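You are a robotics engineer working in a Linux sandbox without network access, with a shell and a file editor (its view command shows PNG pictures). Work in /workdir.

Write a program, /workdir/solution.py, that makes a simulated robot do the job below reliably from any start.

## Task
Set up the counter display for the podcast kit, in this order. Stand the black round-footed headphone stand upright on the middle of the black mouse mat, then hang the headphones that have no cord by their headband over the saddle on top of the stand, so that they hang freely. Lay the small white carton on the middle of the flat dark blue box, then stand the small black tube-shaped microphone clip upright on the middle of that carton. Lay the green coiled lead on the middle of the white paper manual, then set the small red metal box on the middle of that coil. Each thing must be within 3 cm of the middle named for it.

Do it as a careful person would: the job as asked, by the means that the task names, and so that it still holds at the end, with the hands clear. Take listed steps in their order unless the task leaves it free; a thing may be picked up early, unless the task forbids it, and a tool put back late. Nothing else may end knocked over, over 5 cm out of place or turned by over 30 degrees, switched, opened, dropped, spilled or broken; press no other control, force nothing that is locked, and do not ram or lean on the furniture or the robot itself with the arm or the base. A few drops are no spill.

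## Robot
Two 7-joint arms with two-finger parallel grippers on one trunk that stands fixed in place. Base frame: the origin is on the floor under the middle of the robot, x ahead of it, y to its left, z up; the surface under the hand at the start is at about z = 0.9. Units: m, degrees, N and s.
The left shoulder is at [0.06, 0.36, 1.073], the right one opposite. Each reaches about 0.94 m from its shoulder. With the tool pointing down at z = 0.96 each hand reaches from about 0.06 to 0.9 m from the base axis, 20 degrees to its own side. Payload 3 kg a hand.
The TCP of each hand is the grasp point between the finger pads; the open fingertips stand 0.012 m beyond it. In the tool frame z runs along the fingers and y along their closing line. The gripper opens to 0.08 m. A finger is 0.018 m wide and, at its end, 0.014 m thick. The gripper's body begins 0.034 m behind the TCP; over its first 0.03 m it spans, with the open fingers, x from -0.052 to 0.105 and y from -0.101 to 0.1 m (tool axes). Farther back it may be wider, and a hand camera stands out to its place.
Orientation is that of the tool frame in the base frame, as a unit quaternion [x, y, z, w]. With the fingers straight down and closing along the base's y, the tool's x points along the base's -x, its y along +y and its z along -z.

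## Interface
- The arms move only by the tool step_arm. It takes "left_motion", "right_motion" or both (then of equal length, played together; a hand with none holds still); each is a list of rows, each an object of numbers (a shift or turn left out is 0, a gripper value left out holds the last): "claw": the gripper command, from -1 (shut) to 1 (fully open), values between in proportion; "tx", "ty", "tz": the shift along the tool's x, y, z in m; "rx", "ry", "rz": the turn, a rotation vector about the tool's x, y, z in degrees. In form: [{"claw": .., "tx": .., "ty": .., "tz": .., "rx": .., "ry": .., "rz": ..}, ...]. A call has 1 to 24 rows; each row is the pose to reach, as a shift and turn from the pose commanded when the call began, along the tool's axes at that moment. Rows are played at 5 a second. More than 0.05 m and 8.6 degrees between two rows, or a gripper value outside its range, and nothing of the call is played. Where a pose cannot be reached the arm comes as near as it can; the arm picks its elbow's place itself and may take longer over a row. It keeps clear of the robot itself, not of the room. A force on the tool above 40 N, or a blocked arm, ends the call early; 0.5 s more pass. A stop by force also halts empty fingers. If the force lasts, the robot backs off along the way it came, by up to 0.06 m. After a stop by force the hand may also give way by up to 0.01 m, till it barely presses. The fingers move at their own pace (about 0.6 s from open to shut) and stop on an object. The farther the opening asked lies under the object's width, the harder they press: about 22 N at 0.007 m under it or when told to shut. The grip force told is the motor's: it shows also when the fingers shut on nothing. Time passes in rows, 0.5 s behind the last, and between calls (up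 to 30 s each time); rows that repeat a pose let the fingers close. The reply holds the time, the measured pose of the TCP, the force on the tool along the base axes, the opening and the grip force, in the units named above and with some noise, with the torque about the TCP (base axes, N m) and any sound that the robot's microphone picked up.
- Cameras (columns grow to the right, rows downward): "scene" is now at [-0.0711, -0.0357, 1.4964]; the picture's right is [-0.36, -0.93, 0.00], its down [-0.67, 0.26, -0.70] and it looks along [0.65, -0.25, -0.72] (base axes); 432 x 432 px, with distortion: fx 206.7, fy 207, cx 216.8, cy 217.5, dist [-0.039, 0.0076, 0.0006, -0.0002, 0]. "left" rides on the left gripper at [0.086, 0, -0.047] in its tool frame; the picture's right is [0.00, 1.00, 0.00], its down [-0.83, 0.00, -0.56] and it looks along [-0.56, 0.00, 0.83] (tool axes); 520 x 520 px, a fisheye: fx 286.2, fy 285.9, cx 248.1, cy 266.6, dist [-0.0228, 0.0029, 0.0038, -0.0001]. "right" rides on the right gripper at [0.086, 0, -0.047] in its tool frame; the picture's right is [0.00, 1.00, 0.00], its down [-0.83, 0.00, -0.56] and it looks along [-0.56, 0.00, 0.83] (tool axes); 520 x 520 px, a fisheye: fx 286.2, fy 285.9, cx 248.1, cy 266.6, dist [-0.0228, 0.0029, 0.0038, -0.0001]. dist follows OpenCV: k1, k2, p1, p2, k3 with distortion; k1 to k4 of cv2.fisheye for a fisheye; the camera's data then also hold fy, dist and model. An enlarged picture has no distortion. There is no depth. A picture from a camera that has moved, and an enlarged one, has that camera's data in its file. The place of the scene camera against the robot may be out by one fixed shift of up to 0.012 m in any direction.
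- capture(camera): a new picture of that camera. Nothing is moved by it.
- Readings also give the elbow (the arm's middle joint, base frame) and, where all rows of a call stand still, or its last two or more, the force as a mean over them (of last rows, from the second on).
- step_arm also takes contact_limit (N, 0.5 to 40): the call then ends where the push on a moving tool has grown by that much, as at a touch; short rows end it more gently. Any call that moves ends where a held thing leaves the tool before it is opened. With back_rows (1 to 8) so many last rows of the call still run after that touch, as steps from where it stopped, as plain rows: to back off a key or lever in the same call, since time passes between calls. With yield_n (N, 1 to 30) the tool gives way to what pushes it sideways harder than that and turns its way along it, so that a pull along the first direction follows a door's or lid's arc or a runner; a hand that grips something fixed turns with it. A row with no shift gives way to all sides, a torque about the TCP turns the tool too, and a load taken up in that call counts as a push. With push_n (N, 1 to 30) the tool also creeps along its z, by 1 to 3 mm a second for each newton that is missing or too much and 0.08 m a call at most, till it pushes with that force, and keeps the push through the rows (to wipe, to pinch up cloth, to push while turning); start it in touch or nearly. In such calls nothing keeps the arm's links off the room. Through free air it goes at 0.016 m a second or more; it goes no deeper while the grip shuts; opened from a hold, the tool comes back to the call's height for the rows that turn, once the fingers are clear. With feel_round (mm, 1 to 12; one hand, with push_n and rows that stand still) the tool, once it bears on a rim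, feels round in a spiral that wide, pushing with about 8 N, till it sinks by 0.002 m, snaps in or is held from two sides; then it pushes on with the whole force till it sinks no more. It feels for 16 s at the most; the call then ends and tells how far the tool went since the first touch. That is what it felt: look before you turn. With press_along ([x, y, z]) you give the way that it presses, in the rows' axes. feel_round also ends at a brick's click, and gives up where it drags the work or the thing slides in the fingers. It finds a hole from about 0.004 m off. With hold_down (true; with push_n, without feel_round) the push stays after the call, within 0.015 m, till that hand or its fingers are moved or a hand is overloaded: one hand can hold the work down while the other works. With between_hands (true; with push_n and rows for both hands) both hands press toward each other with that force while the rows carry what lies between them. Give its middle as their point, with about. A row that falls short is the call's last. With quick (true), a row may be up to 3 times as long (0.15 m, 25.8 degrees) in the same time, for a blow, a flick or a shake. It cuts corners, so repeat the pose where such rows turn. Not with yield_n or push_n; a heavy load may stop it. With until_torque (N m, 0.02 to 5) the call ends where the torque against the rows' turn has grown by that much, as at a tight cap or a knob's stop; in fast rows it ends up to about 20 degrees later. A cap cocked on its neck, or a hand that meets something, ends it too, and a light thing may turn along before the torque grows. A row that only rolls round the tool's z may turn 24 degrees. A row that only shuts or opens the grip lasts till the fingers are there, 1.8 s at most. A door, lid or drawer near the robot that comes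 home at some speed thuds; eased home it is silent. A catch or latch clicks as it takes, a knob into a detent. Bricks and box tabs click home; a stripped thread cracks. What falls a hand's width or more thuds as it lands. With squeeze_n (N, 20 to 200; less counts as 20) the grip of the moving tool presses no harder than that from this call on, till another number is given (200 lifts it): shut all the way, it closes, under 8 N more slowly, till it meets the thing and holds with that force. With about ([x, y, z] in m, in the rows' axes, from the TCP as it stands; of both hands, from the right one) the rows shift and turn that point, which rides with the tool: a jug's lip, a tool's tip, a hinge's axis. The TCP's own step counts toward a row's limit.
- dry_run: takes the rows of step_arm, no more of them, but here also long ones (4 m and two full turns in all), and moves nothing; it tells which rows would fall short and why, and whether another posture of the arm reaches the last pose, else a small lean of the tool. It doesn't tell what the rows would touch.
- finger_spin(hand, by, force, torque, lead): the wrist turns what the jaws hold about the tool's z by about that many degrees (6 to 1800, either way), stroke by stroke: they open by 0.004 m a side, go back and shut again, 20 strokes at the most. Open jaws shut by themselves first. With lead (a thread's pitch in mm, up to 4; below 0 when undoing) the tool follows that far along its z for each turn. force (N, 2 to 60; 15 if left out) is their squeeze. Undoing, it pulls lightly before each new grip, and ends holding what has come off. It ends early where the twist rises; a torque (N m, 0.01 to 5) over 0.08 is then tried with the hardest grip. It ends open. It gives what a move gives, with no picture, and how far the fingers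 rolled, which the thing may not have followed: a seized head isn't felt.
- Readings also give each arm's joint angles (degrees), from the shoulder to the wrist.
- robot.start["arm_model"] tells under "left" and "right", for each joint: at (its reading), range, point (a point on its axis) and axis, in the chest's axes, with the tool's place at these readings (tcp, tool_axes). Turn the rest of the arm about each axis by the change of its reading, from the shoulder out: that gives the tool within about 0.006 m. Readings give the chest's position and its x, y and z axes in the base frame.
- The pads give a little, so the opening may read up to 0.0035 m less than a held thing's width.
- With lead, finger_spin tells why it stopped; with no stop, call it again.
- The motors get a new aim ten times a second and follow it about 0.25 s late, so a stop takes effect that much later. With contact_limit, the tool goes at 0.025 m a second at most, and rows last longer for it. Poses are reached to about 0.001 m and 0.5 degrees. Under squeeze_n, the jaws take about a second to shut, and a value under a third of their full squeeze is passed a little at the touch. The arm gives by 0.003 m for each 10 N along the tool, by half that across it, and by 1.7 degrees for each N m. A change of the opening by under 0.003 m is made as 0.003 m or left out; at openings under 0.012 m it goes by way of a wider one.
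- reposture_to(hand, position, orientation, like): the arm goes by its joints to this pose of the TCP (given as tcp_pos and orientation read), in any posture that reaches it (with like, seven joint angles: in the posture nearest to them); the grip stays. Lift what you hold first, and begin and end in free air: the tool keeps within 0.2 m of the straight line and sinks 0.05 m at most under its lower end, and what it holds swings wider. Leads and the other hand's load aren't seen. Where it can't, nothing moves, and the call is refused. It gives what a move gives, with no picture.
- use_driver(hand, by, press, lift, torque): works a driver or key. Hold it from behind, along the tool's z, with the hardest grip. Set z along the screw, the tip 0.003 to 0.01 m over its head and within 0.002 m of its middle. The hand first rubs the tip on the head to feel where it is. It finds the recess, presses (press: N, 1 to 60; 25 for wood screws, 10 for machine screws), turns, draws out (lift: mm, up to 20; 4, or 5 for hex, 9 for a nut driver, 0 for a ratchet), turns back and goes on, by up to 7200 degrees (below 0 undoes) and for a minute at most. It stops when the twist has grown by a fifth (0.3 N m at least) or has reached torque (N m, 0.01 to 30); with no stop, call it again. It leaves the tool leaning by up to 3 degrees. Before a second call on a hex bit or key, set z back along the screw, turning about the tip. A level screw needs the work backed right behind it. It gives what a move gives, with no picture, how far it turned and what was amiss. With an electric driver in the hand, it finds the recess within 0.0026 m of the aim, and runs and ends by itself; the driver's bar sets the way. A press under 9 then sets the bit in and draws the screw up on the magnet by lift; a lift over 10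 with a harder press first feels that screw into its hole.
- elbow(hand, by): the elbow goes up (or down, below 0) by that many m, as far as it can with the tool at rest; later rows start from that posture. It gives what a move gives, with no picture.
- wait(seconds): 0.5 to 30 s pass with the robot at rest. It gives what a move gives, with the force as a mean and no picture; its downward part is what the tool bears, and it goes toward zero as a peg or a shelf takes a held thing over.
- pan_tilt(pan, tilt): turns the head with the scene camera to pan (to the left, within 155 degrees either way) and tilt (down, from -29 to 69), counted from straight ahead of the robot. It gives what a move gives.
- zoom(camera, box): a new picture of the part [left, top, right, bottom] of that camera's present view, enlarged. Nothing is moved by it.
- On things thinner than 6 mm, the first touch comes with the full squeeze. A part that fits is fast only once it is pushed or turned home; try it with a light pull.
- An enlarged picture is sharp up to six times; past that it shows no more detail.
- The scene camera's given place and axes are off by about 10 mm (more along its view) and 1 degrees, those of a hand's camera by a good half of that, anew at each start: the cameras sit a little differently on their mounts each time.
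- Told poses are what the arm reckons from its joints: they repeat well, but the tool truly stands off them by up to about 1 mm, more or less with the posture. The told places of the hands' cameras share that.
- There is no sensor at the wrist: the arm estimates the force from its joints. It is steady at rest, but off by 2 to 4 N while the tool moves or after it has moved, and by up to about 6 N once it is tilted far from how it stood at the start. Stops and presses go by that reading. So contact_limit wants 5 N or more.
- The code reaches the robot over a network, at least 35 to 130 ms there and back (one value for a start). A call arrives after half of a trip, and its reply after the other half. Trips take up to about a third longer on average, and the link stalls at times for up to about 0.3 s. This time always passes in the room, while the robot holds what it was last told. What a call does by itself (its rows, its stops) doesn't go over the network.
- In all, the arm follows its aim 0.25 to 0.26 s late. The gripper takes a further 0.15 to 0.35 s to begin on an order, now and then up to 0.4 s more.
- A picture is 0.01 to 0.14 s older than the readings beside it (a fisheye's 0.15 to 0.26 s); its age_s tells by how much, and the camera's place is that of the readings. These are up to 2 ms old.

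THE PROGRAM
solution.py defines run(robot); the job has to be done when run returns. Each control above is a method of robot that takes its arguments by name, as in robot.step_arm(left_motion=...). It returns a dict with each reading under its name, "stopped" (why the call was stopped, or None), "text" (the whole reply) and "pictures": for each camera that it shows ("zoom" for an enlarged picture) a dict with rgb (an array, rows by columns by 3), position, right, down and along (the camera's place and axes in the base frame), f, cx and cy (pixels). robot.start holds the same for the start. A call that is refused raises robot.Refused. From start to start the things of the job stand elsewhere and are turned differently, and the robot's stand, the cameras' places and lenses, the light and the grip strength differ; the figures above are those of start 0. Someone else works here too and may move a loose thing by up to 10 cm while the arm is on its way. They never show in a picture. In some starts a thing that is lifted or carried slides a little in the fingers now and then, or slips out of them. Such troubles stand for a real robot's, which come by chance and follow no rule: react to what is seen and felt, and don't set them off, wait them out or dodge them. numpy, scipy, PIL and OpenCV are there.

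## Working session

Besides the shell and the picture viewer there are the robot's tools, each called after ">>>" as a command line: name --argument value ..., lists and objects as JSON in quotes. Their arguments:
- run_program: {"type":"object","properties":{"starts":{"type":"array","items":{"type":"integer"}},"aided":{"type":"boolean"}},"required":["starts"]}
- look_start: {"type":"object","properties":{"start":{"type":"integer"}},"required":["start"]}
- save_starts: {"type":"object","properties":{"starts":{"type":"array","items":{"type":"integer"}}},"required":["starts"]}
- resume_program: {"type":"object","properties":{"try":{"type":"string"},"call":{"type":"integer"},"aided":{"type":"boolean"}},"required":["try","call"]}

Start 0 reads:
clock: 0.0
left_tcp_pos: [0.3302, -0.0642, 1.3366]
left_orientation: [0.0, 1.0, 0.0, 0.0]
left_ft_force: [0.0, 0.0, 0.0]
left_ft_torque: [0.0, 0.0, 0.0]
left_width: 0.0801
left_grip_force: 0.0
left_joint angles: [53.6, -5.7, 3.6, 85.7, 0.4, 100.0, 57.3]
left_elbow: [0.086, 0.316, 1.396]
right_tcp_pos: [0.2787, -0.3974, 1.4384]
right_orientation: [0.001, 1.0, 0.001, -0.001]
right_ft_force: [0.0, 0.0, 0.0]
right_ft_torque: [0.0, 0.0, 0.0]
right_width: 0.0801
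right_grip_force: 0.0
right_joint angles: [5.8, -41.0, -5.9, 97.3, -4.6, 123.5, -1.1]
right_elbow: [-0.0839, -0.3829, 1.365]
chest position: [0.0001, 0.0001, 1.0731]
chest axes: [[1.0, -0.0002, 0.0], [0.0002, 1.0, 0.0], [0.0, 0.0, 1.0]]
head pan, tilt: [-21.1, 45.9]
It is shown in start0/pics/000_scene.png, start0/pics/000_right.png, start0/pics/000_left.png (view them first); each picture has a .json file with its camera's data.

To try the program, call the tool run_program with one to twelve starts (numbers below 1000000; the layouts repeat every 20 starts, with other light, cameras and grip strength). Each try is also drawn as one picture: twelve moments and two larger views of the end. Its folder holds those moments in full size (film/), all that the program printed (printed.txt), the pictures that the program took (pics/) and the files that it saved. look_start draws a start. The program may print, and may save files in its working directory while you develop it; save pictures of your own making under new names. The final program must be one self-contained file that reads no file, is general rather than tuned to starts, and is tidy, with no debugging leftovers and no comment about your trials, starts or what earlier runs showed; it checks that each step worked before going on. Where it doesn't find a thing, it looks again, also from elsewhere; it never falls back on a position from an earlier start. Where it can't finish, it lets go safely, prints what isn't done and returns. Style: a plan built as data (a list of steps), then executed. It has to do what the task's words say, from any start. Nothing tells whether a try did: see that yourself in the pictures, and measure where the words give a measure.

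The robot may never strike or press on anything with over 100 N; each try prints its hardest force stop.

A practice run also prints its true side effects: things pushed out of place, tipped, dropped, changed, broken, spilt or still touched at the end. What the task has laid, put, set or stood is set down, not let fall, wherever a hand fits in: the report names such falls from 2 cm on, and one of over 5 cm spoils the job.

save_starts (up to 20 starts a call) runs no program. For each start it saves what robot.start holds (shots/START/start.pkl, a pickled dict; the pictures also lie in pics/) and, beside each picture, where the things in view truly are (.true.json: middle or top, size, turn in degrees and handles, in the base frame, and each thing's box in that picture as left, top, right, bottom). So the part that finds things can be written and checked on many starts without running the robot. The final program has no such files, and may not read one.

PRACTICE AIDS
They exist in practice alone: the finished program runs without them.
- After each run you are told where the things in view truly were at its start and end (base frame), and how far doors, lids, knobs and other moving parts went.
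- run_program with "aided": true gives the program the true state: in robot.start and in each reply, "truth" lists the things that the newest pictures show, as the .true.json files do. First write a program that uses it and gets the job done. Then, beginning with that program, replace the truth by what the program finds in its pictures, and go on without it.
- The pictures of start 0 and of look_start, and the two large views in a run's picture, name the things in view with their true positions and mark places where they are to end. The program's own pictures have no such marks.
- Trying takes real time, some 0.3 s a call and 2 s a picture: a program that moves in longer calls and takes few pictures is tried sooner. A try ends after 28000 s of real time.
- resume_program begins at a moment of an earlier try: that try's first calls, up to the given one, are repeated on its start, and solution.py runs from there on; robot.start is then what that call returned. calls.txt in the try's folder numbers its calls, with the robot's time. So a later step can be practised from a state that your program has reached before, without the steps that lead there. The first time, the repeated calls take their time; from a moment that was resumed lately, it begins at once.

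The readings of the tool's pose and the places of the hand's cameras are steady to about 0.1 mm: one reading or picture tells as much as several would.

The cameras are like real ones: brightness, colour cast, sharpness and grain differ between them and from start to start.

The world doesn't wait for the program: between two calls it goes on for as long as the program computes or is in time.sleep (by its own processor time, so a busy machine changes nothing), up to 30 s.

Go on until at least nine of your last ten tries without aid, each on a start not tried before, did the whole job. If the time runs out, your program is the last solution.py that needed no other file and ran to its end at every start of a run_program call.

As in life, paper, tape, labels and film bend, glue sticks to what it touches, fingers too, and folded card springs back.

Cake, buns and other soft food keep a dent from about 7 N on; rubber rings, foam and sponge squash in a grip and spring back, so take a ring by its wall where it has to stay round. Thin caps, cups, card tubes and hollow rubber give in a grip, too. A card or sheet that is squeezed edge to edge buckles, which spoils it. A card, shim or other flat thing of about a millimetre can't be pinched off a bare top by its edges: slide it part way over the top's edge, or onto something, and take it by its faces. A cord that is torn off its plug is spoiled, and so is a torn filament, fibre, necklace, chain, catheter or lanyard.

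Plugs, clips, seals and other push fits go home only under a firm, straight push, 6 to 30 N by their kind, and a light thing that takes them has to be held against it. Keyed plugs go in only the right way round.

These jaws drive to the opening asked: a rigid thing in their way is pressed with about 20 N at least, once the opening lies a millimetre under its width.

```bash
cd /workdir; ls -laR . | head -50; nproc; free -g; python3 -c "import cv2, scipy, numpy; print(cv2.__version__, scipy.__version__, numpy.__version__)"; pip list 2>/dev/null
```

```text
.:
total 16
drwxr-xr-x  4 agent agent 4096 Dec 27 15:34 .
drwxr-xr-x 22 root  root  4096 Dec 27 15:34 ..
drwxr-xr-x  2 agent agent 4096 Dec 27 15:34 pics
drwxr-xr-x  3 agent agent 4096 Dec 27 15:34 start0

./pics:
total 8
drwxr-xr-x 2 agent agent 4096 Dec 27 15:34 .
drwxr-xr-x 4 agent agent 4096 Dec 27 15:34 ..

./start0:
total 12
drwxr-xr-x 3 agent agent 4096 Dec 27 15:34 .
drwxr-xr-x 4 agent agent 4096 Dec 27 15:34 ..
drwxr-xr-x 2 agent agent 4096 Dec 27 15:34 pics

./start0/pics:
total 1040
drwxr-xr-x 2 agent agent   4096 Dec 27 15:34 .
drwxr-xr-x 3 agent agent   4096 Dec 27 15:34 ..
-rw-r--r-- 1 agent agent    273 Jan  1  1970 000_left.json
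-rw-r--r-- 1 agent agent 347667 Jan  1  1970 000_left.png
-rw-r--r-- 1 agent agent    272 Jan  1  1970 000_right.json
-rw-r--r-- 1 agent agent 377745 Jan  1  1970 000_right.png
-rw-r--r-- 1 agent agent    279 Jan  1  1970 000_scene.json
-rw-r--r-- 1 agent agent 312839 Jan  1  1970 000_scene.png
2
               total        used        free      shared  buff/cache   available
Mem:               3           0           3           0           0           3
Swap:              0           0           0
4.12.0 1.16.1 2.3.5
```

View /workdir/start0/pics/000_scene.png

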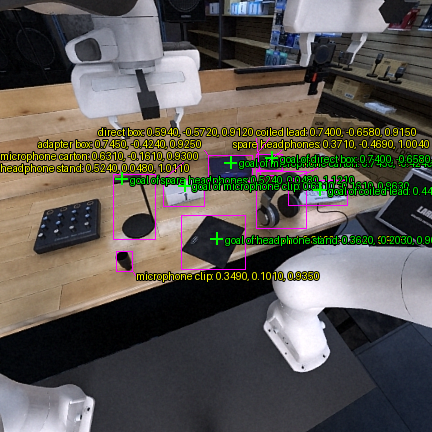

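View /workdir/start0/pics/000_right.png

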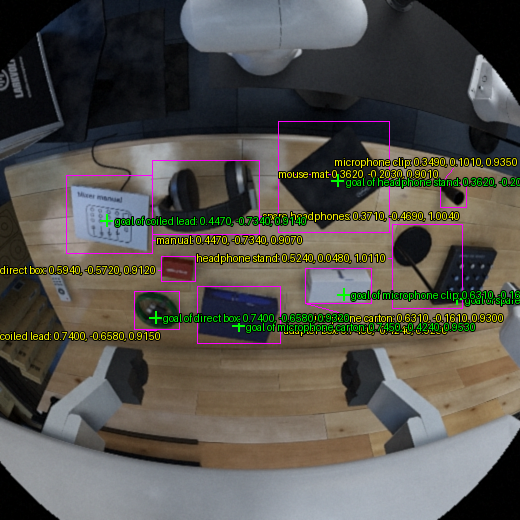

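View /workdir/start0/pics/000_left.png

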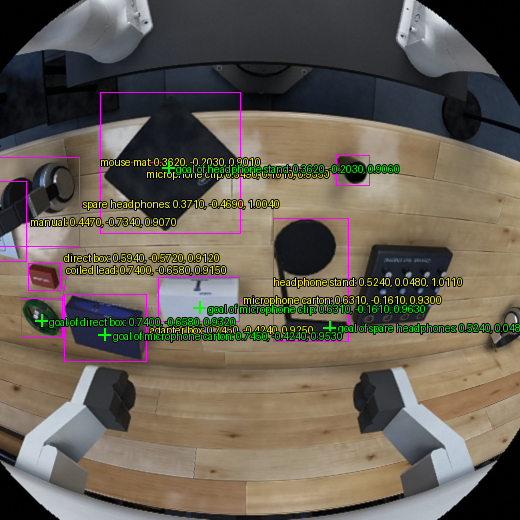

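>>> save_starts --starts '[0,1,2,3,4,5,6,7,8,9,10,11,12,13,14,15,16,17,18,19]'

```text
shots/0: start.pkl, pics/000_scene.true.json, pics/000_right.true.json, pics/000_left.true.json
shots/1: start.pkl, pics/000_scene.true.json, pics/000_right.true.json, pics/000_left.true.json
shots/2: start.pkl, pics/000_scene.true.json, pics/000_right.true.json, pics/000_left.true.json
shots/3: start.pkl, pics/000_scene.true.json, pics/000_right.true.json, pics/000_left.true.json
shots/4: start.pkl, pics/000_scene.true.json, pics/000_right.true.json, pics/000_left.true.json
shots/5: start.pkl, pics/000_scene.true.json, pics/000_right.true.json, pics/000_left.true.json
shots/6: start.pkl, pics/000_scene.true.json, pics/000_right.true.json, pics/000_left.true.json
shots/7: start.pkl, pics/000_scene.true.json, pics/000_right.true.json, pics/000_left.true.json
shots/8: start.pkl, pics/000_scene.true.json, pics/000_right.true.json, pics/000_left.true.json
shots/9: start.pkl, pics/000_scene.true.json, pics/000_right.true.json, pics/000_left.true.json
shots/10: start.pkl, pics/000_scene.true.json, pics/000_right.true.json, pics/000_left.true.json
shots/11: start.pkl, pics/000_scene.true.json, pics/000_right.true.json, pics/000_left.true.json
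shots/12: start.pkl, pics/000_scene.true.json, pics/000_right.true.json, pics/000_left.true.json
shots/13: start.pkl, pics/000_scene.true.json, pics/000_right.true.json, pics/000_left.true.json
shots/14: start.pkl, pics/000_scene.true.json, pics/000_right.true.json, pics/000_left.true.json
shots/15: start.pkl, pics/000_scene.true.json, pics/000_right.true.json, pics/000_left.true.json
shots/16: start.pkl, pics/000_scene.true.json, pics/000_right.true.json, pics/000_left.true.json
shots/17: start.pkl, pics/000_scene.true.json, pics/000_right.true.json, pics/000_left.true.json
shots/18: start.pkl, pics/000_scene.true.json, pics/000_right.true.json, pics/000_left.true.json
shots/19: start.pkl, pics/000_scene.true.json, pics/000_right.true.json, pics/000_left.true.json
```

```bash
cd /workdir; cat start0/pics/*.json; ls -R shots | head -40; python3 -c "import sys; print(sys.version)"; python3 - <<'E'
import importlib
for m in ['torch','sklearn','skimage','matplotlib','numba','mujoco','PIL']:
    try:
        x=importlib.import_module(m); print(m, getattr(x,'__version__',''))
    except Exception as e: print(m,'no')
E
which gcc g++ cc
```

```text
{"position": [0.2442, -0.0639, 1.3833], "right": [-0.0005, 1.0, 0.0006], "down": [0.8269, 0.0002, 0.5623], "along": [0.5623, 0.0008, -0.8269], "f": 286.2, "cx": 248.1, "cy": 266.6, "fy": 285.9, "dist": [-0.0228, 0.0029, 0.0038, -0.0001], "model": "fisheye", "age_s": 0.236}{"position": [0.1929, -0.3967, 1.4852], "right": [0.0008, 1.0, 0.0017], "down": [0.8281, -0.0016, 0.5606], "along": [0.5606, 0.001, -0.8281], "f": 286.2, "cx": 248.1, "cy": 266.6, "fy": 285.9, "dist": [-0.0228, 0.0029, 0.0038, -0.0001], "model": "fisheye", "age_s": 0.196}{"position": [-0.0711, -0.0357, 1.4964], "right": [-0.3597, -0.9331, 0.0], "down": [-0.6695, 0.2581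, -0.6965], "along": [0.6499, -0.2506, -0.7175], "f": 206.7, "cx": 216.8, "cy": 217.5, "fy": 207.0, "dist": [-0.039, 0.0076, 0.0006, -0.0002, 0], "model": "radial", "age_s": 0.052}shots:
0
1
10
11
12
13
14
15
16
17
18
19
2
3
4
5
6
7
8
9

shots/0:
pics
start.pkl

shots/0/pics:
000_left.json
000_left.png
000_left.true.json
000_right.json
000_right.png
000_right.true.json
000_scene.json
000_scene.png
000_scene.true.json

shots/1:
pics
start.pkl
3.13.15 (main, Aug  5 2026, 12:25:43) [GCC 15.3.0]
torch no
sklearn no
skimage no
matplotlib no
numba no
mujoco 3.10.0
PIL 12.3.0which: no gcc in (/usr/local/sbin:/usr/local/bin:/usr/sbin:/usr/bin:/sbin:/bin)
which: no g++ in (/usr/local/sbin:/usr/local/bin:/usr/sbin:/usr/bin:/sbin:/bin)
which: no cc in (/usr/local/sbin:/usr/local/bin:/usr/sbin:/usr/bin:/sbin:/bin)
```

```bash
cd /workdir; cat shots/0/pics/000_right.true.json; echo; cat shots/0/pics/000_scene.true.json; python3 - <<'E'
import pickle, numpy as np
s=pickle.load(open('shots/0/start.pkl','rb'))
for k,v in s.items():
    if k=='pictures':
        for c,p in v.items():
            print(c,{a:(b.shape if a=='rgb' else b) for a,b in p.items()})
    else: print(k,':',v)
E
```

```text
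{"time_s": 0.0, "things": [{"name": "headphone stand", "centre": [0.524, 0.048, 1.011], "size": [0.124, 0.124, 0.222], "yaw": 173.0, "tilt": 0, "foot_top_z": [0.9, 1.122], "box": [392, 224, 462, 308]}, {"name": "mouse mat", "centre": [0.362, -0.203, 0.901], "size": [0.197, 0.165, 0.003], "yaw": -48.0, "tilt": 0, "foot_top_z": [0.9, 0.903], "box": [278, 121, 389, 232]}, {"name": "spare headphones", "centre": [0.371, -0.469, 1.004], "size": [0.178, 0.096, 0.208], "yaw": 99.0, "tilt": 0, "foot_top_z": [0.9, 1.108], "box": [152, 160, 259, 234]}, {"name": "headphone stand saddle", "top": [0.524, 0.048, 1.121], "size": [0.026, 0.05], "yaw": 173.0}, {"name": "microphone carton", "centre": [0.631, -0.161, 0.93], "size": [0.07, 0.16, 0.06], "yaw": 0.0, "tilt": 0, "foot_top_z": [0.9, 0.96], "box": [305, 268, 371, 303]}, {"name": "adapter box", "centre": [0.745, -0.424, 0.925], "size": [0.14, 0.2, 0.05], "yaw": 168.0, "tilt": 0, "foot_top_z": [0.9, 0.95], "box": [197, 286, 280, 343]}, {"name": "microphone clip", "centre": [0.349, 0.101, 0.935], "size": [0.038, 0.037, 0.07], "yaw": 75.0, "tilt": 0, "foot_top_z": [0.9, 0.97], "box": [440, 184, 466, 207]}, {"name": "coiled lead", "centre": [0.74, -0.658, 0.915], "size": [0.125, 0.139, 0.03], "yaw": 140.0, "tilt": 0, "foot_top_z": [0.9, 0.931], "box": [134, 291, 179, 329]}, {"name": "manual", "centre": [0.447, -0.734, 0.907], "size": [0.21, 0.15, 0.008], "yaw": 78.0, "tilt": 3, "foot_top_z": [0.9, 0.915], "box": [66, 175, 152, 253]}, {"name": "direct box", "centre": [0.594, -0.572, 0.912], "size": [0.08, 0.052, 0.024], "yaw": 80.0, "tilt": 0, "foot_top_z": [0.9, 0.924], "box": [161, 256, 195, 281]}]}
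{"time_s": 0.0, "things": [{"name": "headphone stand", "centre": [0.524, 0.048, 1.011], "size": [0.124, 0.124, 0.222], "yaw": 173.0, "tilt": 0, "foot_top_z": [0.9, 1.122], "box": [113, 174, 155, 239]}, {"name": "mouse mat", "centre": [0.362, -0.203, 0.901], "size": [0.197, 0.165, 0.003], "yaw": -48.0, "tilt": 0, "foot_top_z": [0.9, 0.903], "box": [181, 215, 245, 269]}, {"name": "spare headphones", "centre": [0.371, -0.469, 1.004], "size": [0.178, 0.096, 0.208], "yaw": 99.0, "tilt": 0, "foot_top_z": [0.9, 1.108], "box": [256, 171, 306, 228]}, {"name": "headphone stand saddle", "top": [0.524, 0.048, 1.121], "size": [0.026, 0.05], "yaw": 173.0}, {"name": "microphone carton", "centre": [0.631, -0.161, 0.93], "size": [0.07, 0.16, 0.06], "yaw": 0.0, "tilt": 0, "foot_top_z": [0.9, 0.96], "box": [163, 179, 204, 206]}, {"name": "adapter box", "centre": [0.745, -0.424, 0.925], "size": [0.14, 0.2, 0.05], "yaw": 168.0, "tilt": 0, "foot_top_z": [0.9, 0.95], "box": [208, 155, 252, 181]}, {"name": "microphone clip", "centre": [0.349, 0.101, 0.935], "size": [0.038, 0.037, 0.07], "yaw": 75.0, "tilt": 0, "foot_top_z": [0.9, 0.97], "box": [116, 251, 132, 271]}, {"name": "coiled lead", "centre": [0.74, -0.658, 0.915], "size": [0.125, 0.139, 0.03], "yaw": 140.0, "tilt": 0, "foot_top_z": [0.9, 0.931], "box": [256, 154, 282, 170]}, {"name": "manual", "centre": [0.447, -0.734, 0.907], "size": [0.21, 0.15, 0.008], "yaw": 78.0, "tilt": 3, "foot_top_z": [0.9, 0.915], "box": [288, 180, 347, 205]}, {"name": "direct box", "centre": [0.594, -0.572, 0.912], "size": [0.08, 0.052, 0.024], "yaw": 80.0, "tilt": 0, "foot_top_z": [0.9, 0.924], "box": [260, 175, 277, 186]}]}stopped : None
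text : clock: 0.0
left_tcp_pos: [0.3302, -0.0642, 1.3366]
left_orientation: [0.0, 1.0, 0.0, 0.0]
left_ft_force: [0.0, 0.0, 0.0]
left_ft_torque: [0.0, 0.0, 0.0]
left_width: 0.0801
left_grip_force: 0.0
left_joint angles: [53.6, -5.7, 3.6, 85.7, 0.4, 100.0, 57.3]
left_elbow: [0.086, 0.316, 1.396]
right_tcp_pos: [0.2787, -0.3974, 1.4384]
right_orientation: [0.001, 1.0, 0.001, -0.001]
right_ft_force: [0.0, 0.0, 0.0]
right_ft_torque: [0.0, 0.0, 0.0]
right_width: 0.0801
right_grip_force: 0.0
right_joint angles: [5.8, -41.0, -5.9, 97.3, -4.6, 123.5, -1.1]
right_elbow: [-0.0839, -0.3829, 1.365]
chest position: [0.0001, 0.0001, 1.0731]
chest axes: [[1.0, -0.0002, 0.0], [0.0002, 1.0, 0.0], [0.0, 0.0, 1.0]]
head pan, tilt: [-21.1, 45.9]
clock : 0.0
left_tcp_pos : [0.3302, -0.0642, 1.3366]
left_orientation : [0.0, 1.0, 0.0, 0.0]
left_ft_force : [0.0, 0.0, 0.0]
left_ft_torque : [0.0, 0.0, 0.0]
left_width : 0.0801
left_grip_force : 0.0
left_joint angles : [53.6, -5.7, 3.6, 85.7, 0.4, 100.0, 57.3]
left_elbow : [0.086, 0.316, 1.396]
right_tcp_pos : [0.2787, -0.3974, 1.4384]
right_orientation : [0.001, 1.0, 0.001, -0.001]
right_ft_force : [0.0, 0.0, 0.0]
right_ft_torque : [0.0, 0.0, 0.0]
right_width : 0.0801
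right_grip_force : 0.0
right_joint angles : [5.8, -41.0, -5.9, 97.3, -4.6, 123.5, -1.1]
right_elbow : [-0.0839, -0.3829, 1.365]
chest position : [0.0001, 0.0001, 1.0731]
chest axes : [[1.0, -0.0002, 0.0], [0.0002, 1.0, 0.0], [0.0, 0.0, 1.0]]
head pan, tilt : [-21.1, 45.9]
scene {'position': array([-0.0711, -0.0357,  1.4964]), 'right': array([-0.3597, -0.9331,  0.    ]), 'down': array([-0.6695,  0.2581, -0.6965]), 'along': array([ 0.6499, -0.2506, -0.7175]), 'f': 206.7, 'cx': 216.8, 'cy': 217.5, 'fy': 207.0, 'dist': array([-0.039 ,  0.0076,  0.0006, -0.0002,  0.    ]), 'model': 'radial', 'age_s': 0.052, 'rgb': (432, 432, 3)}
right {'position': array([ 0.1929, -0.3967,  1.4852]), 'right': array([8.0e-04, 1.0e+00, 1.7e-03]), 'down': array([ 0.8281, -0.0016,  0.5606]), 'along': array([ 0.5606,  0.001 , -0.8281]), 'f': 286.2, 'cx': 248.1, 'cy': 266.6, 'fy': 285.9, 'dist': array([-0.0228,  0.0029,  0.0038, -0.0001]), 'model': 'fisheye', 'age_s': 0.196, 'rgb': (520, 520, 3)}
left {'position': array([ 0.2442, -0.0639,  1.3833]), 'right': array([-5.e-04,  1.e+00,  6.e-04]), 'down': array([8.269e-01, 2.000e-04, 5.623e-01]), 'along': array([ 5.623e-01,  8.000e-04, -8.269e-01]), 'f': 286.2, 'cx': 248.1, 'cy': 266.6, 'fy': 285.9, 'dist': array([-0.0228,  0.0029,  0.0038, -0.0001]), 'model': 'fisheye', 'age_s': 0.236, 'rgb': (520, 520, 3)}
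arm_model : {'left': {'at': [53.58, -5.68, 3.61, 85.67, 0.35, 99.97, 57.26], 'range': [[-164.0, 164.0], [-99.0, 99.0], [-164.0, 164.0], [6.0, 174.0], [-164.0, 164.0], [-33.0, 179.0], [-209.0, 119.0]], 'point': [[0.06, 0.36, 0.0], [0.06, 0.36, 0.0], [0.0414, 0.3851, 0.3145], [0.0859, 0.3161, 0.3226], [0.2824, 0.0099, 0.4705], [0.2824, 0.0099, 0.4705], [0.33, -0.0641, 0.3635]], 'axis': [[0.0, 0.0, -1.0], [0.8047, 0.5937, 0.0], [0.0587, -0.0796, -0.9951], [0.8403, 0.5421, 0.0062], [-0.533, 0.8282, -0.1735], [0.8409, 0.5412, 0.0002], [-0.0004, 0.0002, 1.0]], 'slides': [False, False, False, False, False, False, False], 'tcp': [0.3301, -0.0642, 0.2635], 'tool_axes': [[-1.0, -0.0004, -0.0004], [-0.0004, 1.0, -0.0002], [0.0004, -0.0002, -1.0]]}, 'right': {'at': [5.83, -40.98, -5.91, 97.31, -4.57, 123.54, -1.11], 'range': [[-164.0, 164.0], [-99.0, 99.0], [-164.0, 164.0], [6.0, 174.0], [-164.0, 164.0], [-33.0, 179.0], [-209.0, 119.0]], 'point': [[0.06, -0.36, 0.0], [0.06, -0.36, 0.0], [-0.1462, -0.3811, 0.2386], [-0.0837, -0.3832, 0.2924], [0.1913, -0.3957, 0.5726], [0.1913, -0.3957, 0.5726], [0.2791, -0.3973, 0.4654]], 'axis': [[0.0, 0.0, 1.0], [-0.1016, 0.9948, 0.0], [-0.6524, -0.0666, 0.755], [-0.0237, 0.9974, 0.0676], [0.8343, -0.0175, 0.551], [0.0203, 0.9998, 0.001], [-0.0017, 0.0011, -1.0]], 'slides': [False, False, False, False, False, False, False], 'tcp': [0.2789, -0.3972, 0.3654], 'tool_axes': [[-1.0, 0.0008, 0.0017], [0.0008, 1.0, 0.0011], [-0.0017, 0.0011, -1.0]]}}
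```

```bash
cd /workdir; mkdir -p dev view; cat > dev/montage.py <<'E'
import pickle, numpy as np, json, sys
from PIL import Image
def load(i): return pickle.load(open(f'/workdir/shots/{i}/start.pkl','rb'))
def truth(i):
    d={}
    for c in ['scene','left','right']:
        for t in json.load(open(f'/workdir/shots/{i}/pics/000_{c}.true.json'))['things']:
            d[t['name']]=t
    return d
if __name__=='__main__':
    for i in range(20):
        s=load(i); print(i, s['left_tcp_pos'], s['right_tcp_pos'], s['head pan, tilt'], s['chest position'], s['left_orientation'], s['right_orientation'])
        for n,t in truth(i).items():
            print('    ',n, t.get('centre',t.get('top')), t['size'], t['yaw'], t.get('tilt'), t.get('foot_top_z'))
E
python3 dev/montage.py
```

```text
0 [0.3302, -0.0642, 1.3366] [0.2787, -0.3974, 1.4384] [-21.1, 45.9] [0.0001, 0.0001, 1.0731] [0.0, 1.0, 0.0, 0.0] [0.001, 1.0, 0.001, -0.001]
     headphone stand [0.524, 0.048, 1.011] [0.124, 0.124, 0.222] 173.0 0 [0.9, 1.122]
     mouse mat [0.362, -0.203, 0.901] [0.197, 0.165, 0.003] -48.0 0 [0.9, 0.903]
     spare headphones [0.371, -0.469, 1.004] [0.178, 0.096, 0.208] 99.0 0 [0.9, 1.108]
     headphone stand saddle [0.524, 0.048, 1.121] [0.026, 0.05] 173.0 None None
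     microphone carton [0.631, -0.161, 0.93] [0.07, 0.16, 0.06] 0.0 0 [0.9, 0.96]
     adapter box [0.745, -0.424, 0.925] [0.14, 0.2, 0.05] 168.0 0 [0.9, 0.95]
     microphone clip [0.349, 0.101, 0.935] [0.038, 0.037, 0.07] 75.0 0 [0.9, 0.97]
     coiled lead [0.74, -0.658, 0.915] [0.125, 0.139, 0.03] 140.0 0 [0.9, 0.931]
     manual [0.447, -0.734, 0.907] [0.21, 0.15, 0.008] 78.0 3 [0.9, 0.915]
     direct box [0.594, -0.572, 0.912] [0.08, 0.052, 0.024] 80.0 0 [0.9, 0.924]
1 [0.3775, 0.1604, 1.4396] [0.4084, -0.2615, 1.4437] [-4.0, 39.1] [0.0001, -0.0, 1.073] [0.0, 1.0, -0.001, 0.001] [0.0, 1.0, 0.0, -0.001]
     headphone stand [0.549, 0.234, 1.011] [0.124, 0.124, 0.222] 21.0 0 [0.9, 1.122]
     mouse mat [0.37, 0.029, 0.901] [0.197, 0.165, 0.003] -178.0 0 [0.9, 0.903]
     spare headphones [0.532, -0.262, 1.004] [0.178, 0.096, 0.208] -11.0 0 [0.9, 1.108]
     headphone stand saddle [0.549, 0.234, 1.121] [0.026, 0.05] 21.0 None None
     microphone carton [0.765, 0.362, 0.93] [0.07, 0.16, 0.06] 0.0 0 [0.9, 0.96]
     adapter box [0.697, -0.029, 0.925] [0.14, 0.2, 0.05] 83.0 0 [0.9, 0.95]
     microphone clip [0.372, 0.51, 0.935] [0.038, 0.037, 0.07] -75.0 0 [0.9, 0.97]
     coiled lead [0.782, -0.433, 0.915] [0.125, 0.139, 0.03] -57.0 0 [0.9, 0.931]
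     manual [0.484, -0.585, 0.907] [0.21, 0.15, 0.008] -71.0 2 [0.9, 0.914]
     direct box [0.798, -0.221, 0.912] [0.08, 0.052, 0.024] 156.0 0 [0.9, 0.924]
2 [0.3342, -0.0278, 1.3912] [0.374, -0.4366, 1.3801] [-11.6, 50.3] [-0.0001, 0.0002, 1.0729] [0.0, 1.0, 0.0, 0.0] [0.001, 1.0, 0.0, 0.0]
     headphone stand [0.29, 0.165, 1.011] [0.124, 0.124, 0.222] 40.0 0 [0.9, 1.122]
     mouse mat [0.397, -0.042, 0.901] [0.197, 0.165, 0.003] -163.0 0 [0.9, 0.903]
     spare headphones [0.38, -0.398, 1.004] [0.178, 0.096, 0.208] -122.0 0 [0.9, 1.108]
     headphone stand saddle [0.29, 0.165, 1.121] [0.026, 0.05] 40.0 None None
     microphone carton [0.599, 0.101, 0.93] [0.07, 0.16, 0.06] 0.0 0 [0.9, 0.96]
     adapter box [0.641, -0.262, 0.925] [0.14, 0.2, 0.05] -128.0 0 [0.9, 0.95]
     microphone clip [0.435, 0.23, 0.935] [0.038, 0.037, 0.07] -74.0 0 [0.9, 0.97]
     coiled lead [0.68, -0.707, 0.915] [0.125, 0.139, 0.03] -137.0 0 [0.9, 0.931]
     manual [0.361, -0.728, 0.907] [0.21, 0.15, 0.008] 159.0 2 [0.9, 0.913]
     direct box [0.741, -0.428, 0.912] [0.08, 0.052, 0.024] -168.0 0 [0.9, 0.924]
3 [0.4067, 0.0574, 1.3618] [0.3748, -0.3075, 1.4423] [-9.3, 36.1] [0.0, -0.0001, 1.073] [0.0, 1.0, 0.0, 0.0] [0.0, 1.0, 0.0, 0.0]
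     headphone stand [0.569, 0.198, 1.011] [0.124, 0.124, 0.222] -178.0 0 [0.9, 1.122]
     mouse mat [0.416, 0.004, 0.901] [0.197, 0.165, 0.003] 44.0 0 [0.9, 0.903]
     spare headphones [0.416, -0.251, 1.004] [0.178, 0.096, 0.208] 7.0 0 [0.9, 1.108]
     headphone stand saddle [0.569, 0.198, 1.121] [0.026, 0.05] -178.0 None None
     microphone carton [0.817, 0.113, 0.93] [0.07, 0.16, 0.06] 0.0 0 [0.9, 0.96]
     adapter box [0.75, -0.125, 0.925] [0.14, 0.2, 0.05] 109.0 0 [0.9, 0.95]
     microphone clip [0.467, 0.35, 0.935] [0.038, 0.037, 0.07] 45.0 0 [0.9, 0.97]
     coiled lead [0.72, -0.514, 0.915] [0.125, 0.139, 0.03] 36.0 0 [0.9, 0.931]
     manual [0.391, -0.501, 0.907] [0.21, 0.15, 0.008] 91.0 2 [0.9, 0.914]
     direct box [0.664, -0.286, 0.912] [0.08, 0.052, 0.024] -18.0 0 [0.9, 0.924]
4 [0.4098, -0.0158, 1.3362] [0.3871, -0.376, 1.46] [-14.5, 48.8] [0.0, 0.0, 1.0729] [0.0, 1.0, 0.0, 0.0] [0.001, 1.0, 0.0, 0.0]
     headphone stand [0.277, 0.201, 1.011] [0.124, 0.124, 0.222] 102.0 0 [0.9, 1.122]
     mouse mat [0.271, -0.013, 0.901] [0.197, 0.165, 0.003] -70.0 0 [0.9, 0.903]
     spare headphones [0.42, -0.318, 1.004] [0.178, 0.096, 0.208] -162.0 0 [0.9, 1.108]
     headphone stand saddle [0.277, 0.201, 1.121] [0.026, 0.05] 102.0 None None
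     microphone carton [0.58, 0.188, 0.93] [0.07, 0.16, 0.06] 0.0 0 [0.9, 0.96]
     adapter box [0.578, -0.121, 0.925] [0.14, 0.2, 0.05] -77.0 0 [0.9, 0.95]
     microphone clip [0.466, 0.308, 0.935] [0.038, 0.037, 0.07] 39.0 0 [0.9, 0.97]
     coiled lead [0.566, -0.618, 0.915] [0.125, 0.139, 0.03] 5.0 0 [0.9, 0.931]
     manual [0.271, -0.546, 0.909] [0.21, 0.15, 0.008] -123.0 0 [0.905, 0.913]
     direct box [0.582, -0.386, 0.912] [0.08, 0.052, 0.024] 107.0 0 [0.9, 0.924]
5 [0.332, -0.0529, 1.391] [0.4011, -0.4397, 1.4408] [-12.7, 45.5] [-0.0001, 0.0, 1.073] [0.0, 1.0, 0.0, 0.0] [0.0, 1.0, 0.0, 0.0]
     headphone stand [0.334, 0.101, 1.011] [0.124, 0.124, 0.222] 106.0 0 [0.9, 1.122]
     mouse mat [0.372, -0.178, 0.901] [0.197, 0.165, 0.003] 85.0 0 [0.9, 0.903]
     spare headphones [0.302, -0.413, 1.004] [0.178, 0.096, 0.208] 118.0 0 [0.9, 1.108]
     headphone stand saddle [0.334, 0.101, 1.121] [0.026, 0.05] 106.0 None None
     microphone carton [0.534, -0.133, 0.93] [0.07, 0.16, 0.06] 0.0 0 [0.9, 0.96]
     adapter box [0.662, -0.348, 0.925] [0.14, 0.2, 0.05] 10.0 0 [0.9, 0.95]
     microphone clip [0.36, 0.308, 0.935] [0.038, 0.037, 0.07] -167.0 0 [0.9, 0.97]
     coiled lead [0.687, -0.653, 0.915] [0.125, 0.139, 0.03] -81.0 0 [0.9, 0.931]
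     manual [0.392, -0.692, 0.907] [0.21, 0.15, 0.008] -69.0 2 [0.9, 0.915]
     direct box [0.566, -0.603, 0.912] [0.08, 0.052, 0.024] -98.0 0 [0.9, 0.924]
6 [0.3357, 0.0142, 1.4049] [0.4444, -0.3682, 1.3652] [-13.5, 38.8] [0.0, 0.0, 1.0729] [-0.001, 1.0, 0.0, 0.0] [-0.004, 1.0, 0.0, 0.0]
     headphone stand [0.446, 0.141, 1.011] [0.124, 0.124, 0.222] -52.0 0 [0.9, 1.122]
     mouse mat [0.375, -0.178, 0.901] [0.197, 0.165, 0.003] 93.0 0 [0.9, 0.903]
     spare headphones [0.459, -0.417, 1.004] [0.178, 0.096, 0.208] -159.0 0 [0.9, 1.108]
     headphone stand saddle [0.446, 0.141, 1.121] [0.026, 0.05] -52.0 None None
     microphone carton [0.633, 0.077, 0.93] [0.07, 0.16, 0.06] 0.0 0 [0.9, 0.96]
     adapter box [0.742, -0.157, 0.925] [0.14, 0.2, 0.05] 175.0 0 [0.9, 0.95]
     microphone clip [0.339, 0.298, 0.935] [0.038, 0.037, 0.07] 28.0 0 [0.9, 0.97]
     coiled lead [0.644, -0.51, 0.915] [0.125, 0.139, 0.03] -3.0 0 [0.9, 0.931]
     manual [0.441, -0.661, 0.907] [0.21, 0.15, 0.008] -157.0 2 [0.9, 0.914]
     direct box [0.695, -0.365, 0.912] [0.08, 0.052, 0.024] 15.0 0 [0.9, 0.924]
7 [0.3344, -0.0322, 1.3695] [0.2774, -0.3982, 1.4644] [-17.9, 42.5] [0.0001, -0.0001, 1.073] [0.0, 1.0, 0.0, 0.0] [0.001, 1.0, 0.0, 0.001]
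     headphone stand [0.491, 0.019, 1.011] [0.124, 0.124, 0.222] 89.0 0 [0.9, 1.122]
     mouse mat [0.344, -0.171, 0.901] [0.197, 0.165, 0.003] 150.0 0 [0.9, 0.903]
     spare headphones [0.354, -0.363, 1.004] [0.178, 0.096, 0.208] -169.0 0 [0.9, 1.108]
     headphone stand saddle [0.491, 0.019, 1.121] [0.026, 0.05] 89.0 None None
     microphone carton [0.678, -0.052, 0.93] [0.07, 0.16, 0.06] 0.0 0 [0.9, 0.96]
     adapter box [0.747, -0.331, 0.925] [0.14, 0.2, 0.05] 18.0 0 [0.9, 0.95]
     microphone clip [0.266, 0.086, 0.935] [0.038, 0.037, 0.07] 34.0 0 [0.9, 0.97]
     coiled lead [0.667, -0.696, 0.915] [0.125, 0.139, 0.03] -66.0 0 [0.9, 0.931]
     manual [0.452, -0.709, 0.906] [0.21, 0.15, 0.008] -88.0 2 [0.9, 0.913]
     direct box [0.579, -0.374, 0.912] [0.08, 0.052, 0.024] 78.0 0 [0.9, 0.924]
8 [0.4091, 0.0359, 1.3686] [0.3832, -0.378, 1.415] [-3.3, 36.0] [-0.0001, -0.0002, 1.0728] [-0.001, 1.0, 0.0, 0.0] [0.0, 1.0, 0.0, 0.0]
     headphone stand [0.435, 0.053, 1.011] [0.124, 0.124, 0.222] 19.0 0 [0.9, 1.122]
     mouse mat [0.5, -0.132, 0.901] [0.197, 0.165, 0.003] -90.0 0 [0.9, 0.903]
     spare headphones [0.422, -0.314, 1.004] [0.178, 0.096, 0.208] -1.0 0 [0.9, 1.108]
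     headphone stand saddle [0.435, 0.053, 1.121] [0.026, 0.05] 19.0 None None
     microphone carton [0.685, 0.005, 0.93] [0.07, 0.16, 0.06] 0.0 0 [0.9, 0.96]
     adapter box [0.779, -0.226, 0.925] [0.14, 0.2, 0.05] -176.0 0 [0.9, 0.95]
     microphone clip [0.394, 0.478, 0.935] [0.038, 0.037, 0.07] -20.0 0 [0.9, 0.97]
     coiled lead [0.67, -0.594, 0.915] [0.125, 0.139, 0.03] -11.0 0 [0.9, 0.931]
     manual [0.435, -0.667, 0.907] [0.21, 0.15, 0.008] -133.0 2 [0.9, 0.914]
     direct box [0.621, -0.37, 0.912] [0.08, 0.052, 0.024] 89.0 0 [0.9, 0.924]
9 [0.4073, 0.052, 1.362] [0.3718, -0.3122, 1.3963] [-15.1, 51.1] [0.0, -0.0, 1.073] [-0.002, 1.0, 0.0, 0.001] [0.0, 1.0, 0.0, 0.0]
     headphone stand [0.348, 0.14, 1.011] [0.124, 0.124, 0.222] 107.0 0 [0.9, 1.122]
     mouse mat [0.302, -0.083, 0.901] [0.197, 0.165, 0.003] 69.0 0 [0.9, 0.903]
     spare headphones [0.412, -0.308, 1.004] [0.178, 0.096, 0.208] -86.0 0 [0.9, 1.108]
     headphone stand saddle [0.348, 0.14, 1.121] [0.026, 0.05] 107.0 None None
     microphone carton [0.537, 0.214, 0.93] [0.07, 0.16, 0.06] 0.0 0 [0.9, 0.96]
     adapter box [0.611, -0.234, 0.925] [0.14, 0.2, 0.05] -70.0 0 [0.9, 0.95]
     microphone clip [0.397, 0.25, 0.935] [0.038, 0.037, 0.07] 176.0 0 [0.9, 0.97]
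     coiled lead [0.735, -0.64, 0.915] [0.125, 0.139, 0.03] -178.0 0 [0.9, 0.931]
     manual [0.374, -0.551, 0.909] [0.21, 0.15, 0.008] 118.0 3 [0.9, 0.917]
     direct box [0.684, -0.401, 0.912] [0.08, 0.052, 0.024] -39.0 0 [0.9, 0.924]
10 [0.3339, 0.0426, 1.4133] [0.4044, -0.4288, 1.4407] [-6.8, 46.2] [0.0, -0.0001, 1.0729] [-0.001, 1.0, 0.0, 0.0] [0.0, 1.0, 0.0, 0.0]
     headphone stand [0.393, 0.185, 1.011] [0.124, 0.124, 0.222] -169.0 0 [0.9, 1.122]
     mouse mat [0.423, -0.04, 0.901] [0.197, 0.165, 0.003] 97.0 0 [0.9, 0.903]
     spare headphones [0.413, -0.382, 1.004] [0.178, 0.096, 0.208] 8.0 0 [0.9, 1.108]
     headphone stand saddle [0.393, 0.185, 1.121] [0.026, 0.05] -169.0 None None
     microphone carton [0.778, 0.163, 0.93] [0.07, 0.16, 0.06] 0.0 0 [0.9, 0.96]
     adapter box [0.708, -0.142, 0.925] [0.14, 0.2, 0.05] -98.0 0 [0.9, 0.95]
     microphone clip [0.431, 0.419, 0.935] [0.038, 0.037, 0.07] 42.0 0 [0.9, 0.97]
     coiled lead [0.731, -0.689, 0.915] [0.125, 0.139, 0.03] 32.0 0 [0.9, 0.931]
     manual [0.45, -0.755, 0.907] [0.21, 0.15, 0.008] 67.0 2 [0.9, 0.915]
     direct box [0.621, -0.354, 0.912] [0.08, 0.052, 0.024] -117.0 0 [0.9, 0.924]
11 [0.4822, 0.0522, 1.3362] [0.4179, -0.3445, 1.3979] [-10.8, 44.8] [-0.0001, -0.0001, 1.073] [0.0, 1.0, 0.0, 0.0] [0.0, 1.0, 0.0, 0.0]
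     headphone stand [0.501, 0.269, 1.011] [0.124, 0.124, 0.222] 85.0 0 [0.9, 1.122]
     mouse mat [0.443, 0.021, 0.901] [0.197, 0.165, 0.003] -179.0 0 [0.9, 0.903]
     spare headphones [0.426, -0.184, 1.004] [0.178, 0.096, 0.208] -176.0 0 [0.9, 1.108]
     headphone stand saddle [0.501, 0.269, 1.121] [0.026, 0.05] 85.0 None None
     microphone carton [0.71, 0.169, 0.93] [0.07, 0.16, 0.06] 0.0 0 [0.9, 0.96]
     adapter box [0.779, -0.126, 0.925] [0.14, 0.2, 0.05] 50.0 0 [0.9, 0.95]
     microphone clip [0.34, 0.226, 0.935] [0.038, 0.037, 0.07] 65.0 0 [0.9, 0.97]
     coiled lead [0.708, -0.484, 0.915] [0.125, 0.139, 0.03] -86.0 0 [0.9, 0.931]
     manual [0.493, -0.6, 0.907] [0.21, 0.15, 0.008] 61.0 2 [0.9, 0.913]
     direct box [0.781, -0.361, 0.912] [0.08, 0.052, 0.024] 154.0 0 [0.9, 0.924]
12 [0.3361, 0.0089, 1.432] [0.4088, -0.3708, 1.4263] [-3.5, 34.9] [-0.0002, 0.0001, 1.073] [0.0, 1.0, 0.0, 0.0] [0.001, 1.0, 0.0, 0.0]
     headphone stand [0.421, 0.19, 1.011] [0.124, 0.124, 0.222] 138.0 0 [0.9, 1.122]
     mouse mat [0.473, -0.021, 0.901] [0.197, 0.165, 0.003] -97.0 0 [0.9, 0.903]
     spare headphones [0.397, -0.299, 1.004] [0.178, 0.096, 0.208] 92.0 0 [0.9, 1.108]
     headphone stand saddle [0.421, 0.19, 1.121] [0.026, 0.05] 138.0 None None
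     microphone carton [0.733, 0.074, 0.93] [0.07, 0.16, 0.06] 0.0 0 [0.9, 0.96]
     adapter box [0.786, -0.164, 0.925] [0.14, 0.2, 0.05] -38.0 0 [0.9, 0.95]
     microphone clip [0.461, 0.576, 0.935] [0.038, 0.037, 0.07] 25.0 0 [0.9, 0.97]
     coiled lead [0.744, -0.658, 0.915] [0.125, 0.139, 0.03] 123.0 0 [0.9, 0.931]
     manual [0.494, -0.621, 0.907] [0.21, 0.15, 0.008] 21.0 1 [0.9, 0.914]
     direct box [0.708, -0.421, 0.912] [0.08, 0.052, 0.024] -135.0 0 [0.9, 0.924]
13 [0.3314, 0.0548, 1.4531] [0.4575, -0.2431, 1.4171] [-13.4, 52.9] [0.0, -0.0, 1.0729] [0.0, 1.0, 0.0, 0.0] [0.0, 1.0, 0.001, 0.0]
     headphone stand [0.446, 0.269, 1.011] [0.124, 0.124, 0.222] 105.0 0 [0.9, 1.122]
     mouse mat [0.4, 0.054, 0.901] [0.197, 0.165, 0.003] -90.0 0 [0.9, 0.903]
     spare headphones [0.336, -0.128, 1.004] [0.178, 0.096, 0.208] -155.0 0 [0.9, 1.108]
     headphone stand saddle [0.446, 0.269, 1.121] [0.026, 0.05] 105.0 None None
     microphone carton [0.622, 0.243, 0.93] [0.07, 0.16, 0.06] 0.0 0 [0.9, 0.96]
     adapter box [0.656, -0.061, 0.925] [0.14, 0.2, 0.05] 91.0 0 [0.9, 0.95]
     microphone clip [0.468, 0.392, 0.935] [0.038, 0.037, 0.07] -117.0 0 [0.9, 0.97]
     coiled lead [0.717, -0.539, 0.915] [0.125, 0.139, 0.03] 11.0 0 [0.9, 0.931]
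     manual [0.363, -0.647, 0.907] [0.21, 0.15, 0.008] 44.0 2 [0.9, 0.914]
     direct box [0.609, -0.214, 0.912] [0.08, 0.052, 0.024] -103.0 0 [0.9, 0.924]
14 [0.335, 0.0219, 1.3965] [0.3805, -0.3714, 1.3746] [-11.7, 45.9] [-0.0001, 0.0001, 1.0728] [0.001, 1.0, 0.0, -0.001] [0.0, 1.0, 0.0, 0.0]
     headphone stand [0.383, 0.141, 1.011] [0.124, 0.124, 0.222] -38.0 0 [0.9, 1.122]
     mouse mat [0.422, -0.116, 0.901] [0.197, 0.165, 0.003] 146.0 0 [0.9, 0.903]
     spare headphones [0.452, -0.369, 1.004] [0.178, 0.096, 0.208] -42.0 0 [0.9, 1.108]
     headphone stand saddle [0.383, 0.141, 1.121] [0.026, 0.05] -38.0 None None
     microphone carton [0.769, 0.061, 0.93] [0.07, 0.16, 0.06] 0.0 0 [0.9, 0.96]
     adapter box [0.77, -0.194, 0.925] [0.14, 0.2, 0.05] -133.0 0 [0.9, 0.95]
     microphone clip [0.556, 0.129, 0.935] [0.038, 0.037, 0.07] 80.0 0 [0.9, 0.97]
     coiled lead [0.7, -0.645, 0.915] [0.125, 0.139, 0.03] 104.0 0 [0.9, 0.931]
     manual [0.492, -0.664, 0.907] [0.21, 0.15, 0.008] -103.0 2 [0.9, 0.913]
     direct box [0.652, -0.439, 0.912] [0.08, 0.052, 0.024] 46.0 0 [0.9, 0.924]
15 [0.4795, 0.0738, 1.3368] [0.3962, -0.2804, 1.431] [1.4, 42.6] [-0.0, 0.0, 1.073] [0.0, 1.0, 0.0, 0.0] [0.002, 1.0, -0.001, 0.0]
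     headphone stand [0.551, 0.32, 1.011] [0.124, 0.124, 0.222] -57.0 0 [0.9, 1.122]
     mouse mat [0.421, 0.055, 0.901] [0.197, 0.165, 0.003] -98.0 0 [0.9, 0.903]
     spare headphones [0.409, -0.219, 1.004] [0.178, 0.096, 0.208] 1.0 0 [0.9, 1.108]
     headphone stand saddle [0.551, 0.32, 1.121] [0.026, 0.05] -57.0 None None
     microphone carton [0.717, 0.13, 0.93] [0.07, 0.16, 0.06] 0.0 0 [0.9, 0.96]
     adapter box [0.747, -0.14, 0.925] [0.14, 0.2, 0.05] 158.0 0 [0.9, 0.95]
     microphone clip [0.339, 0.472, 0.935] [0.038, 0.037, 0.07] 158.0 0 [0.9, 0.97]
     coiled lead [0.606, -0.649, 0.915] [0.125, 0.139, 0.03] -4.0 0 [0.9, 0.931]
     manual [0.511, -0.454, 0.904] [0.21, 0.15, 0.008] -91.0 0 [0.9, 0.908]
     direct box [0.777, -0.343, 0.912] [0.08, 0.052, 0.024] 92.0 0 [0.9, 0.924]
16 [0.3342, 0.0312, 1.4274] [0.3358, -0.3503, 1.4208] [-12.8, 45.8] [0.0, 0.0, 1.0732] [0.0, 1.0, 0.0, 0.0] [0.0, 1.0, 0.0, 0.0]
     headphone stand [0.386, 0.076, 1.011] [0.124, 0.124, 0.222] -118.0 0 [0.9, 1.122]
     mouse mat [0.378, -0.147, 0.901] [0.197, 0.165, 0.003] -101.0 0 [0.9, 0.903]
     spare headphones [0.477, -0.381, 1.004] [0.178, 0.096, 0.208] -55.0 0 [0.9, 1.108]
     headphone stand saddle [0.386, 0.076, 1.121] [0.026, 0.05] -118.0 None None
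     microphone carton [0.621, -0.07, 0.93] [0.07, 0.16, 0.06] 0.0 0 [0.9, 0.96]
     adapter box [0.765, -0.248, 0.925] [0.14, 0.2, 0.05] -178.0 0 [0.9, 0.95]
     microphone clip [0.634, 0.238, 0.935] [0.038, 0.037, 0.07] 149.0 0 [0.9, 0.97]
     coiled lead [0.794, -0.442, 0.915] [0.125, 0.139, 0.03] -80.0 0 [0.9, 0.931]
     manual [0.511, -0.62, 0.904] [0.21, 0.15, 0.008] -113.0 0 [0.9, 0.908]
     direct box [0.614, -0.44, 0.912] [0.08, 0.052, 0.024] -93.0 0 [0.9, 0.924]
17 [0.4075, 0.0468, 1.363] [0.4518, -0.36, 1.363] [-7.5, 49.2] [-0.0, 0.0, 1.0732] [0.0, 1.0, 0.0, 0.0] [0.0, 1.0, 0.0, 0.0]
     headphone stand [0.39, 0.264, 1.011] [0.124, 0.124, 0.222] 60.0 0 [0.9, 1.122]
     mouse mat [0.476, -0.017, 0.901] [0.197, 0.165, 0.003] 124.0 0 [0.9, 0.903]
     spare headphones [0.473, -0.302, 1.004] [0.178, 0.096, 0.208] -126.0 0 [0.9, 1.108]
     headphone stand saddle [0.39, 0.264, 1.121] [0.026, 0.05] 60.0 None None
     microphone carton [0.642, 0.029, 0.93] [0.07, 0.16, 0.06] 0.0 0 [0.9, 0.96]
     adapter box [0.821, 0.053, 0.925] [0.14, 0.2, 0.05] 53.0 0 [0.9, 0.95]
     microphone clip [0.587, 0.353, 0.935] [0.038, 0.037, 0.07] 139.0 0 [0.9, 0.97]
     coiled lead [0.748, -0.629, 0.915] [0.125, 0.139, 0.03] -47.0 0 [0.9, 0.931]
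     manual [0.47, -0.523, 0.908] [0.21, 0.15, 0.008] 135.0 3 [0.9, 0.916]
     direct box [0.688, -0.28, 0.912] [0.08, 0.052, 0.024] -6.0 0 [0.9, 0.924]
18 [0.3357, 0.015, 1.3855] [0.4004, -0.4507, 1.3679] [-18.6, 51.8] [-0.0, -0.0002, 1.073] [0.0, 1.0, 0.0, 0.0] [0.0, 1.0, 0.0, 0.001]
     headphone stand [0.55, 0.05, 1.011] [0.124, 0.124, 0.222] -87.0 0 [0.9, 1.122]
     mouse mat [0.412, -0.146, 0.901] [0.197, 0.165, 0.003] 178.0 0 [0.9, 0.903]
     spare headphones [0.343, -0.363, 1.004] [0.178, 0.096, 0.208] -38.0 0 [0.9, 1.108]
     headphone stand saddle [0.55, 0.05, 1.121] [0.026, 0.05] -87.0 None None
     microphone carton [0.796, -0.087, 0.93] [0.07, 0.16, 0.06] 0.0 0 [0.9, 0.96]
     adapter box [0.656, -0.224, 0.925] [0.14, 0.2, 0.05] -14.0 0 [0.9, 0.95]
     microphone clip [0.466, 0.237, 0.935] [0.038, 0.037, 0.07] 48.0 0 [0.9, 0.97]
     coiled lead [0.75, -0.499, 0.915] [0.125, 0.139, 0.03] 69.0 0 [0.9, 0.931]
     manual [0.476, -0.65, 0.907] [0.21, 0.15, 0.008] -172.0 2 [0.9, 0.914]
     direct box [0.598, -0.461, 0.912] [0.08, 0.052, 0.024] 5.0 0 [0.9, 0.924]Traceback (most recent call last):
  File "/workdir/dev/montage.py", line 14, in <module>
    print('    ',n, t.get('centre',t.get('top')), t['size'], t['yaw'], t.get('tilt'), t.get('foot_top_z'))
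                                                  ~^^^^^^^^
KeyError: 'size'
```

```bash
cd /workdir; cat shots/18/pics/*true.json | tr '{' '\n' | grep -v "size" ; cat shots/19/pics/000_scene.true.json; python3 - <<'E'
import sys; sys.path.insert(0,'dev')
from montage import *
for g in range(5):
    rows=[]
    for i in range(g*4,g*4+4,2):
        r=[]
        for j in (i,i+1):
            s=load(j)['pictures']
            r.append(np.hstack([s['right']['rgb'][40:420], s['left']['rgb'][40:420]]))
        rows.append(np.hstack(r))
    Image.fromarray(np.vstack(rows)).save(f'view/m{g}.png')
E
```

```text
"time_s": 0.0, "things": [
"name": "rear case latch", "centre": [0.171, -0.726, 1.174], "handles": [[0.166, -0.703, 1.176]], "moves": "turns", "axis": [0.98, 0.21, 0.0], "pivot": [0.174, -0.74, 1.169], "now": -0.0, "shut_open": [0.0, 80.0]}]}
"time_s": 0.0, "things": [
"name": "rear case latch", "centre": [0.171, -0.726, 1.174], "handles": [[0.166, -0.703, 1.176]], "moves": "turns", "axis": [0.98, 0.21, 0.0], "pivot": [0.174, -0.74, 1.169], "now": -0.0, "shut_open": [0.0, 80.0], "box": [-21, 3, 23, 52]}]}
"time_s": 0.0, "things": [
"name": "rear case latch", "centre": [0.171, -0.726, 1.174], "handles": [[0.166, -0.703, 1.176]], "moves": "turns", "axis": [0.98, 0.21, 0.0], "pivot": [0.174, -0.74, 1.169], "now": -0.0, "shut_open": [0.0, 80.0]}]}
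{"time_s": 0.0, "things": [{"name": "headphone stand", "centre": [0.369, 0.011, 1.011], "size": [0.124, 0.124, 0.222], "yaw": -15.0, "tilt": 0, "foot_top_z": [0.9, 1.122], "box": [101, 166, 172, 244]}, {"name": "mouse mat", "centre": [0.402, -0.261, 0.901], "size": [0.197, 0.165, 0.003], "yaw": -98.0, "tilt": 0, "foot_top_z": [0.9, 0.903], "box": [198, 175, 267, 220]}, {"name": "spare headphones", "centre": [0.362, -0.507, 1.004], "size": [0.178, 0.096, 0.208], "yaw": 99.0, "tilt": 0, "foot_top_z": [0.9, 1.108], "box": [280, 129, 342, 197]}, {"name": "headphone stand saddle", "top": [0.369, 0.011, 1.121], "size": [0.026, 0.05], "yaw": -15.0}, {"name": "microphone carton", "centre": [0.724, -0.073, 0.93], "size": [0.07, 0.16, 0.06], "yaw": 0.0, "tilt": 0, "foot_top_z": [0.9, 0.96], "box": [131, 129, 178, 160]}, {"name": "adapter box", "centre": [0.724, -0.296, 0.925], "size": [0.14, 0.2, 0.05], "yaw": 166.0, "tilt": 0, "foot_top_z": [0.9, 0.95], "box": [185, 118, 237, 152]}, {"name": "microphone clip", "centre": [0.308, 0.203, 0.935], "size": [0.038, 0.037, 0.07], "yaw": -140.0, "tilt": 0, "foot_top_z": [0.9, 0.97], "box": [65, 243, 90, 267]}, {"name": "coiled lead", "centre": [0.711, -0.785, 0.915], "size": [0.125, 0.139, 0.03], "yaw": 11.0, "tilt": 0, "foot_top_z": [0.9, 0.931], "box": [298, 108, 328, 128]}, {"name": "manual", "centre": [0.454, -0.857, 0.907], "size": [0.21, 0.15, 0.008], "yaw": 79.0, "tilt": 2, "foot_top_z": [0.9, 0.914], "box": [338, 136, 400, 164]}, {"name": "direct box", "centre": [0.678, -0.54, 0.912], "size": [0.08, 0.052, 0.024], "yaw": 15.0, "tilt": 0, "foot_top_z": [0.9, 0.924], "box": [257, 124, 280, 141]}]}
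```

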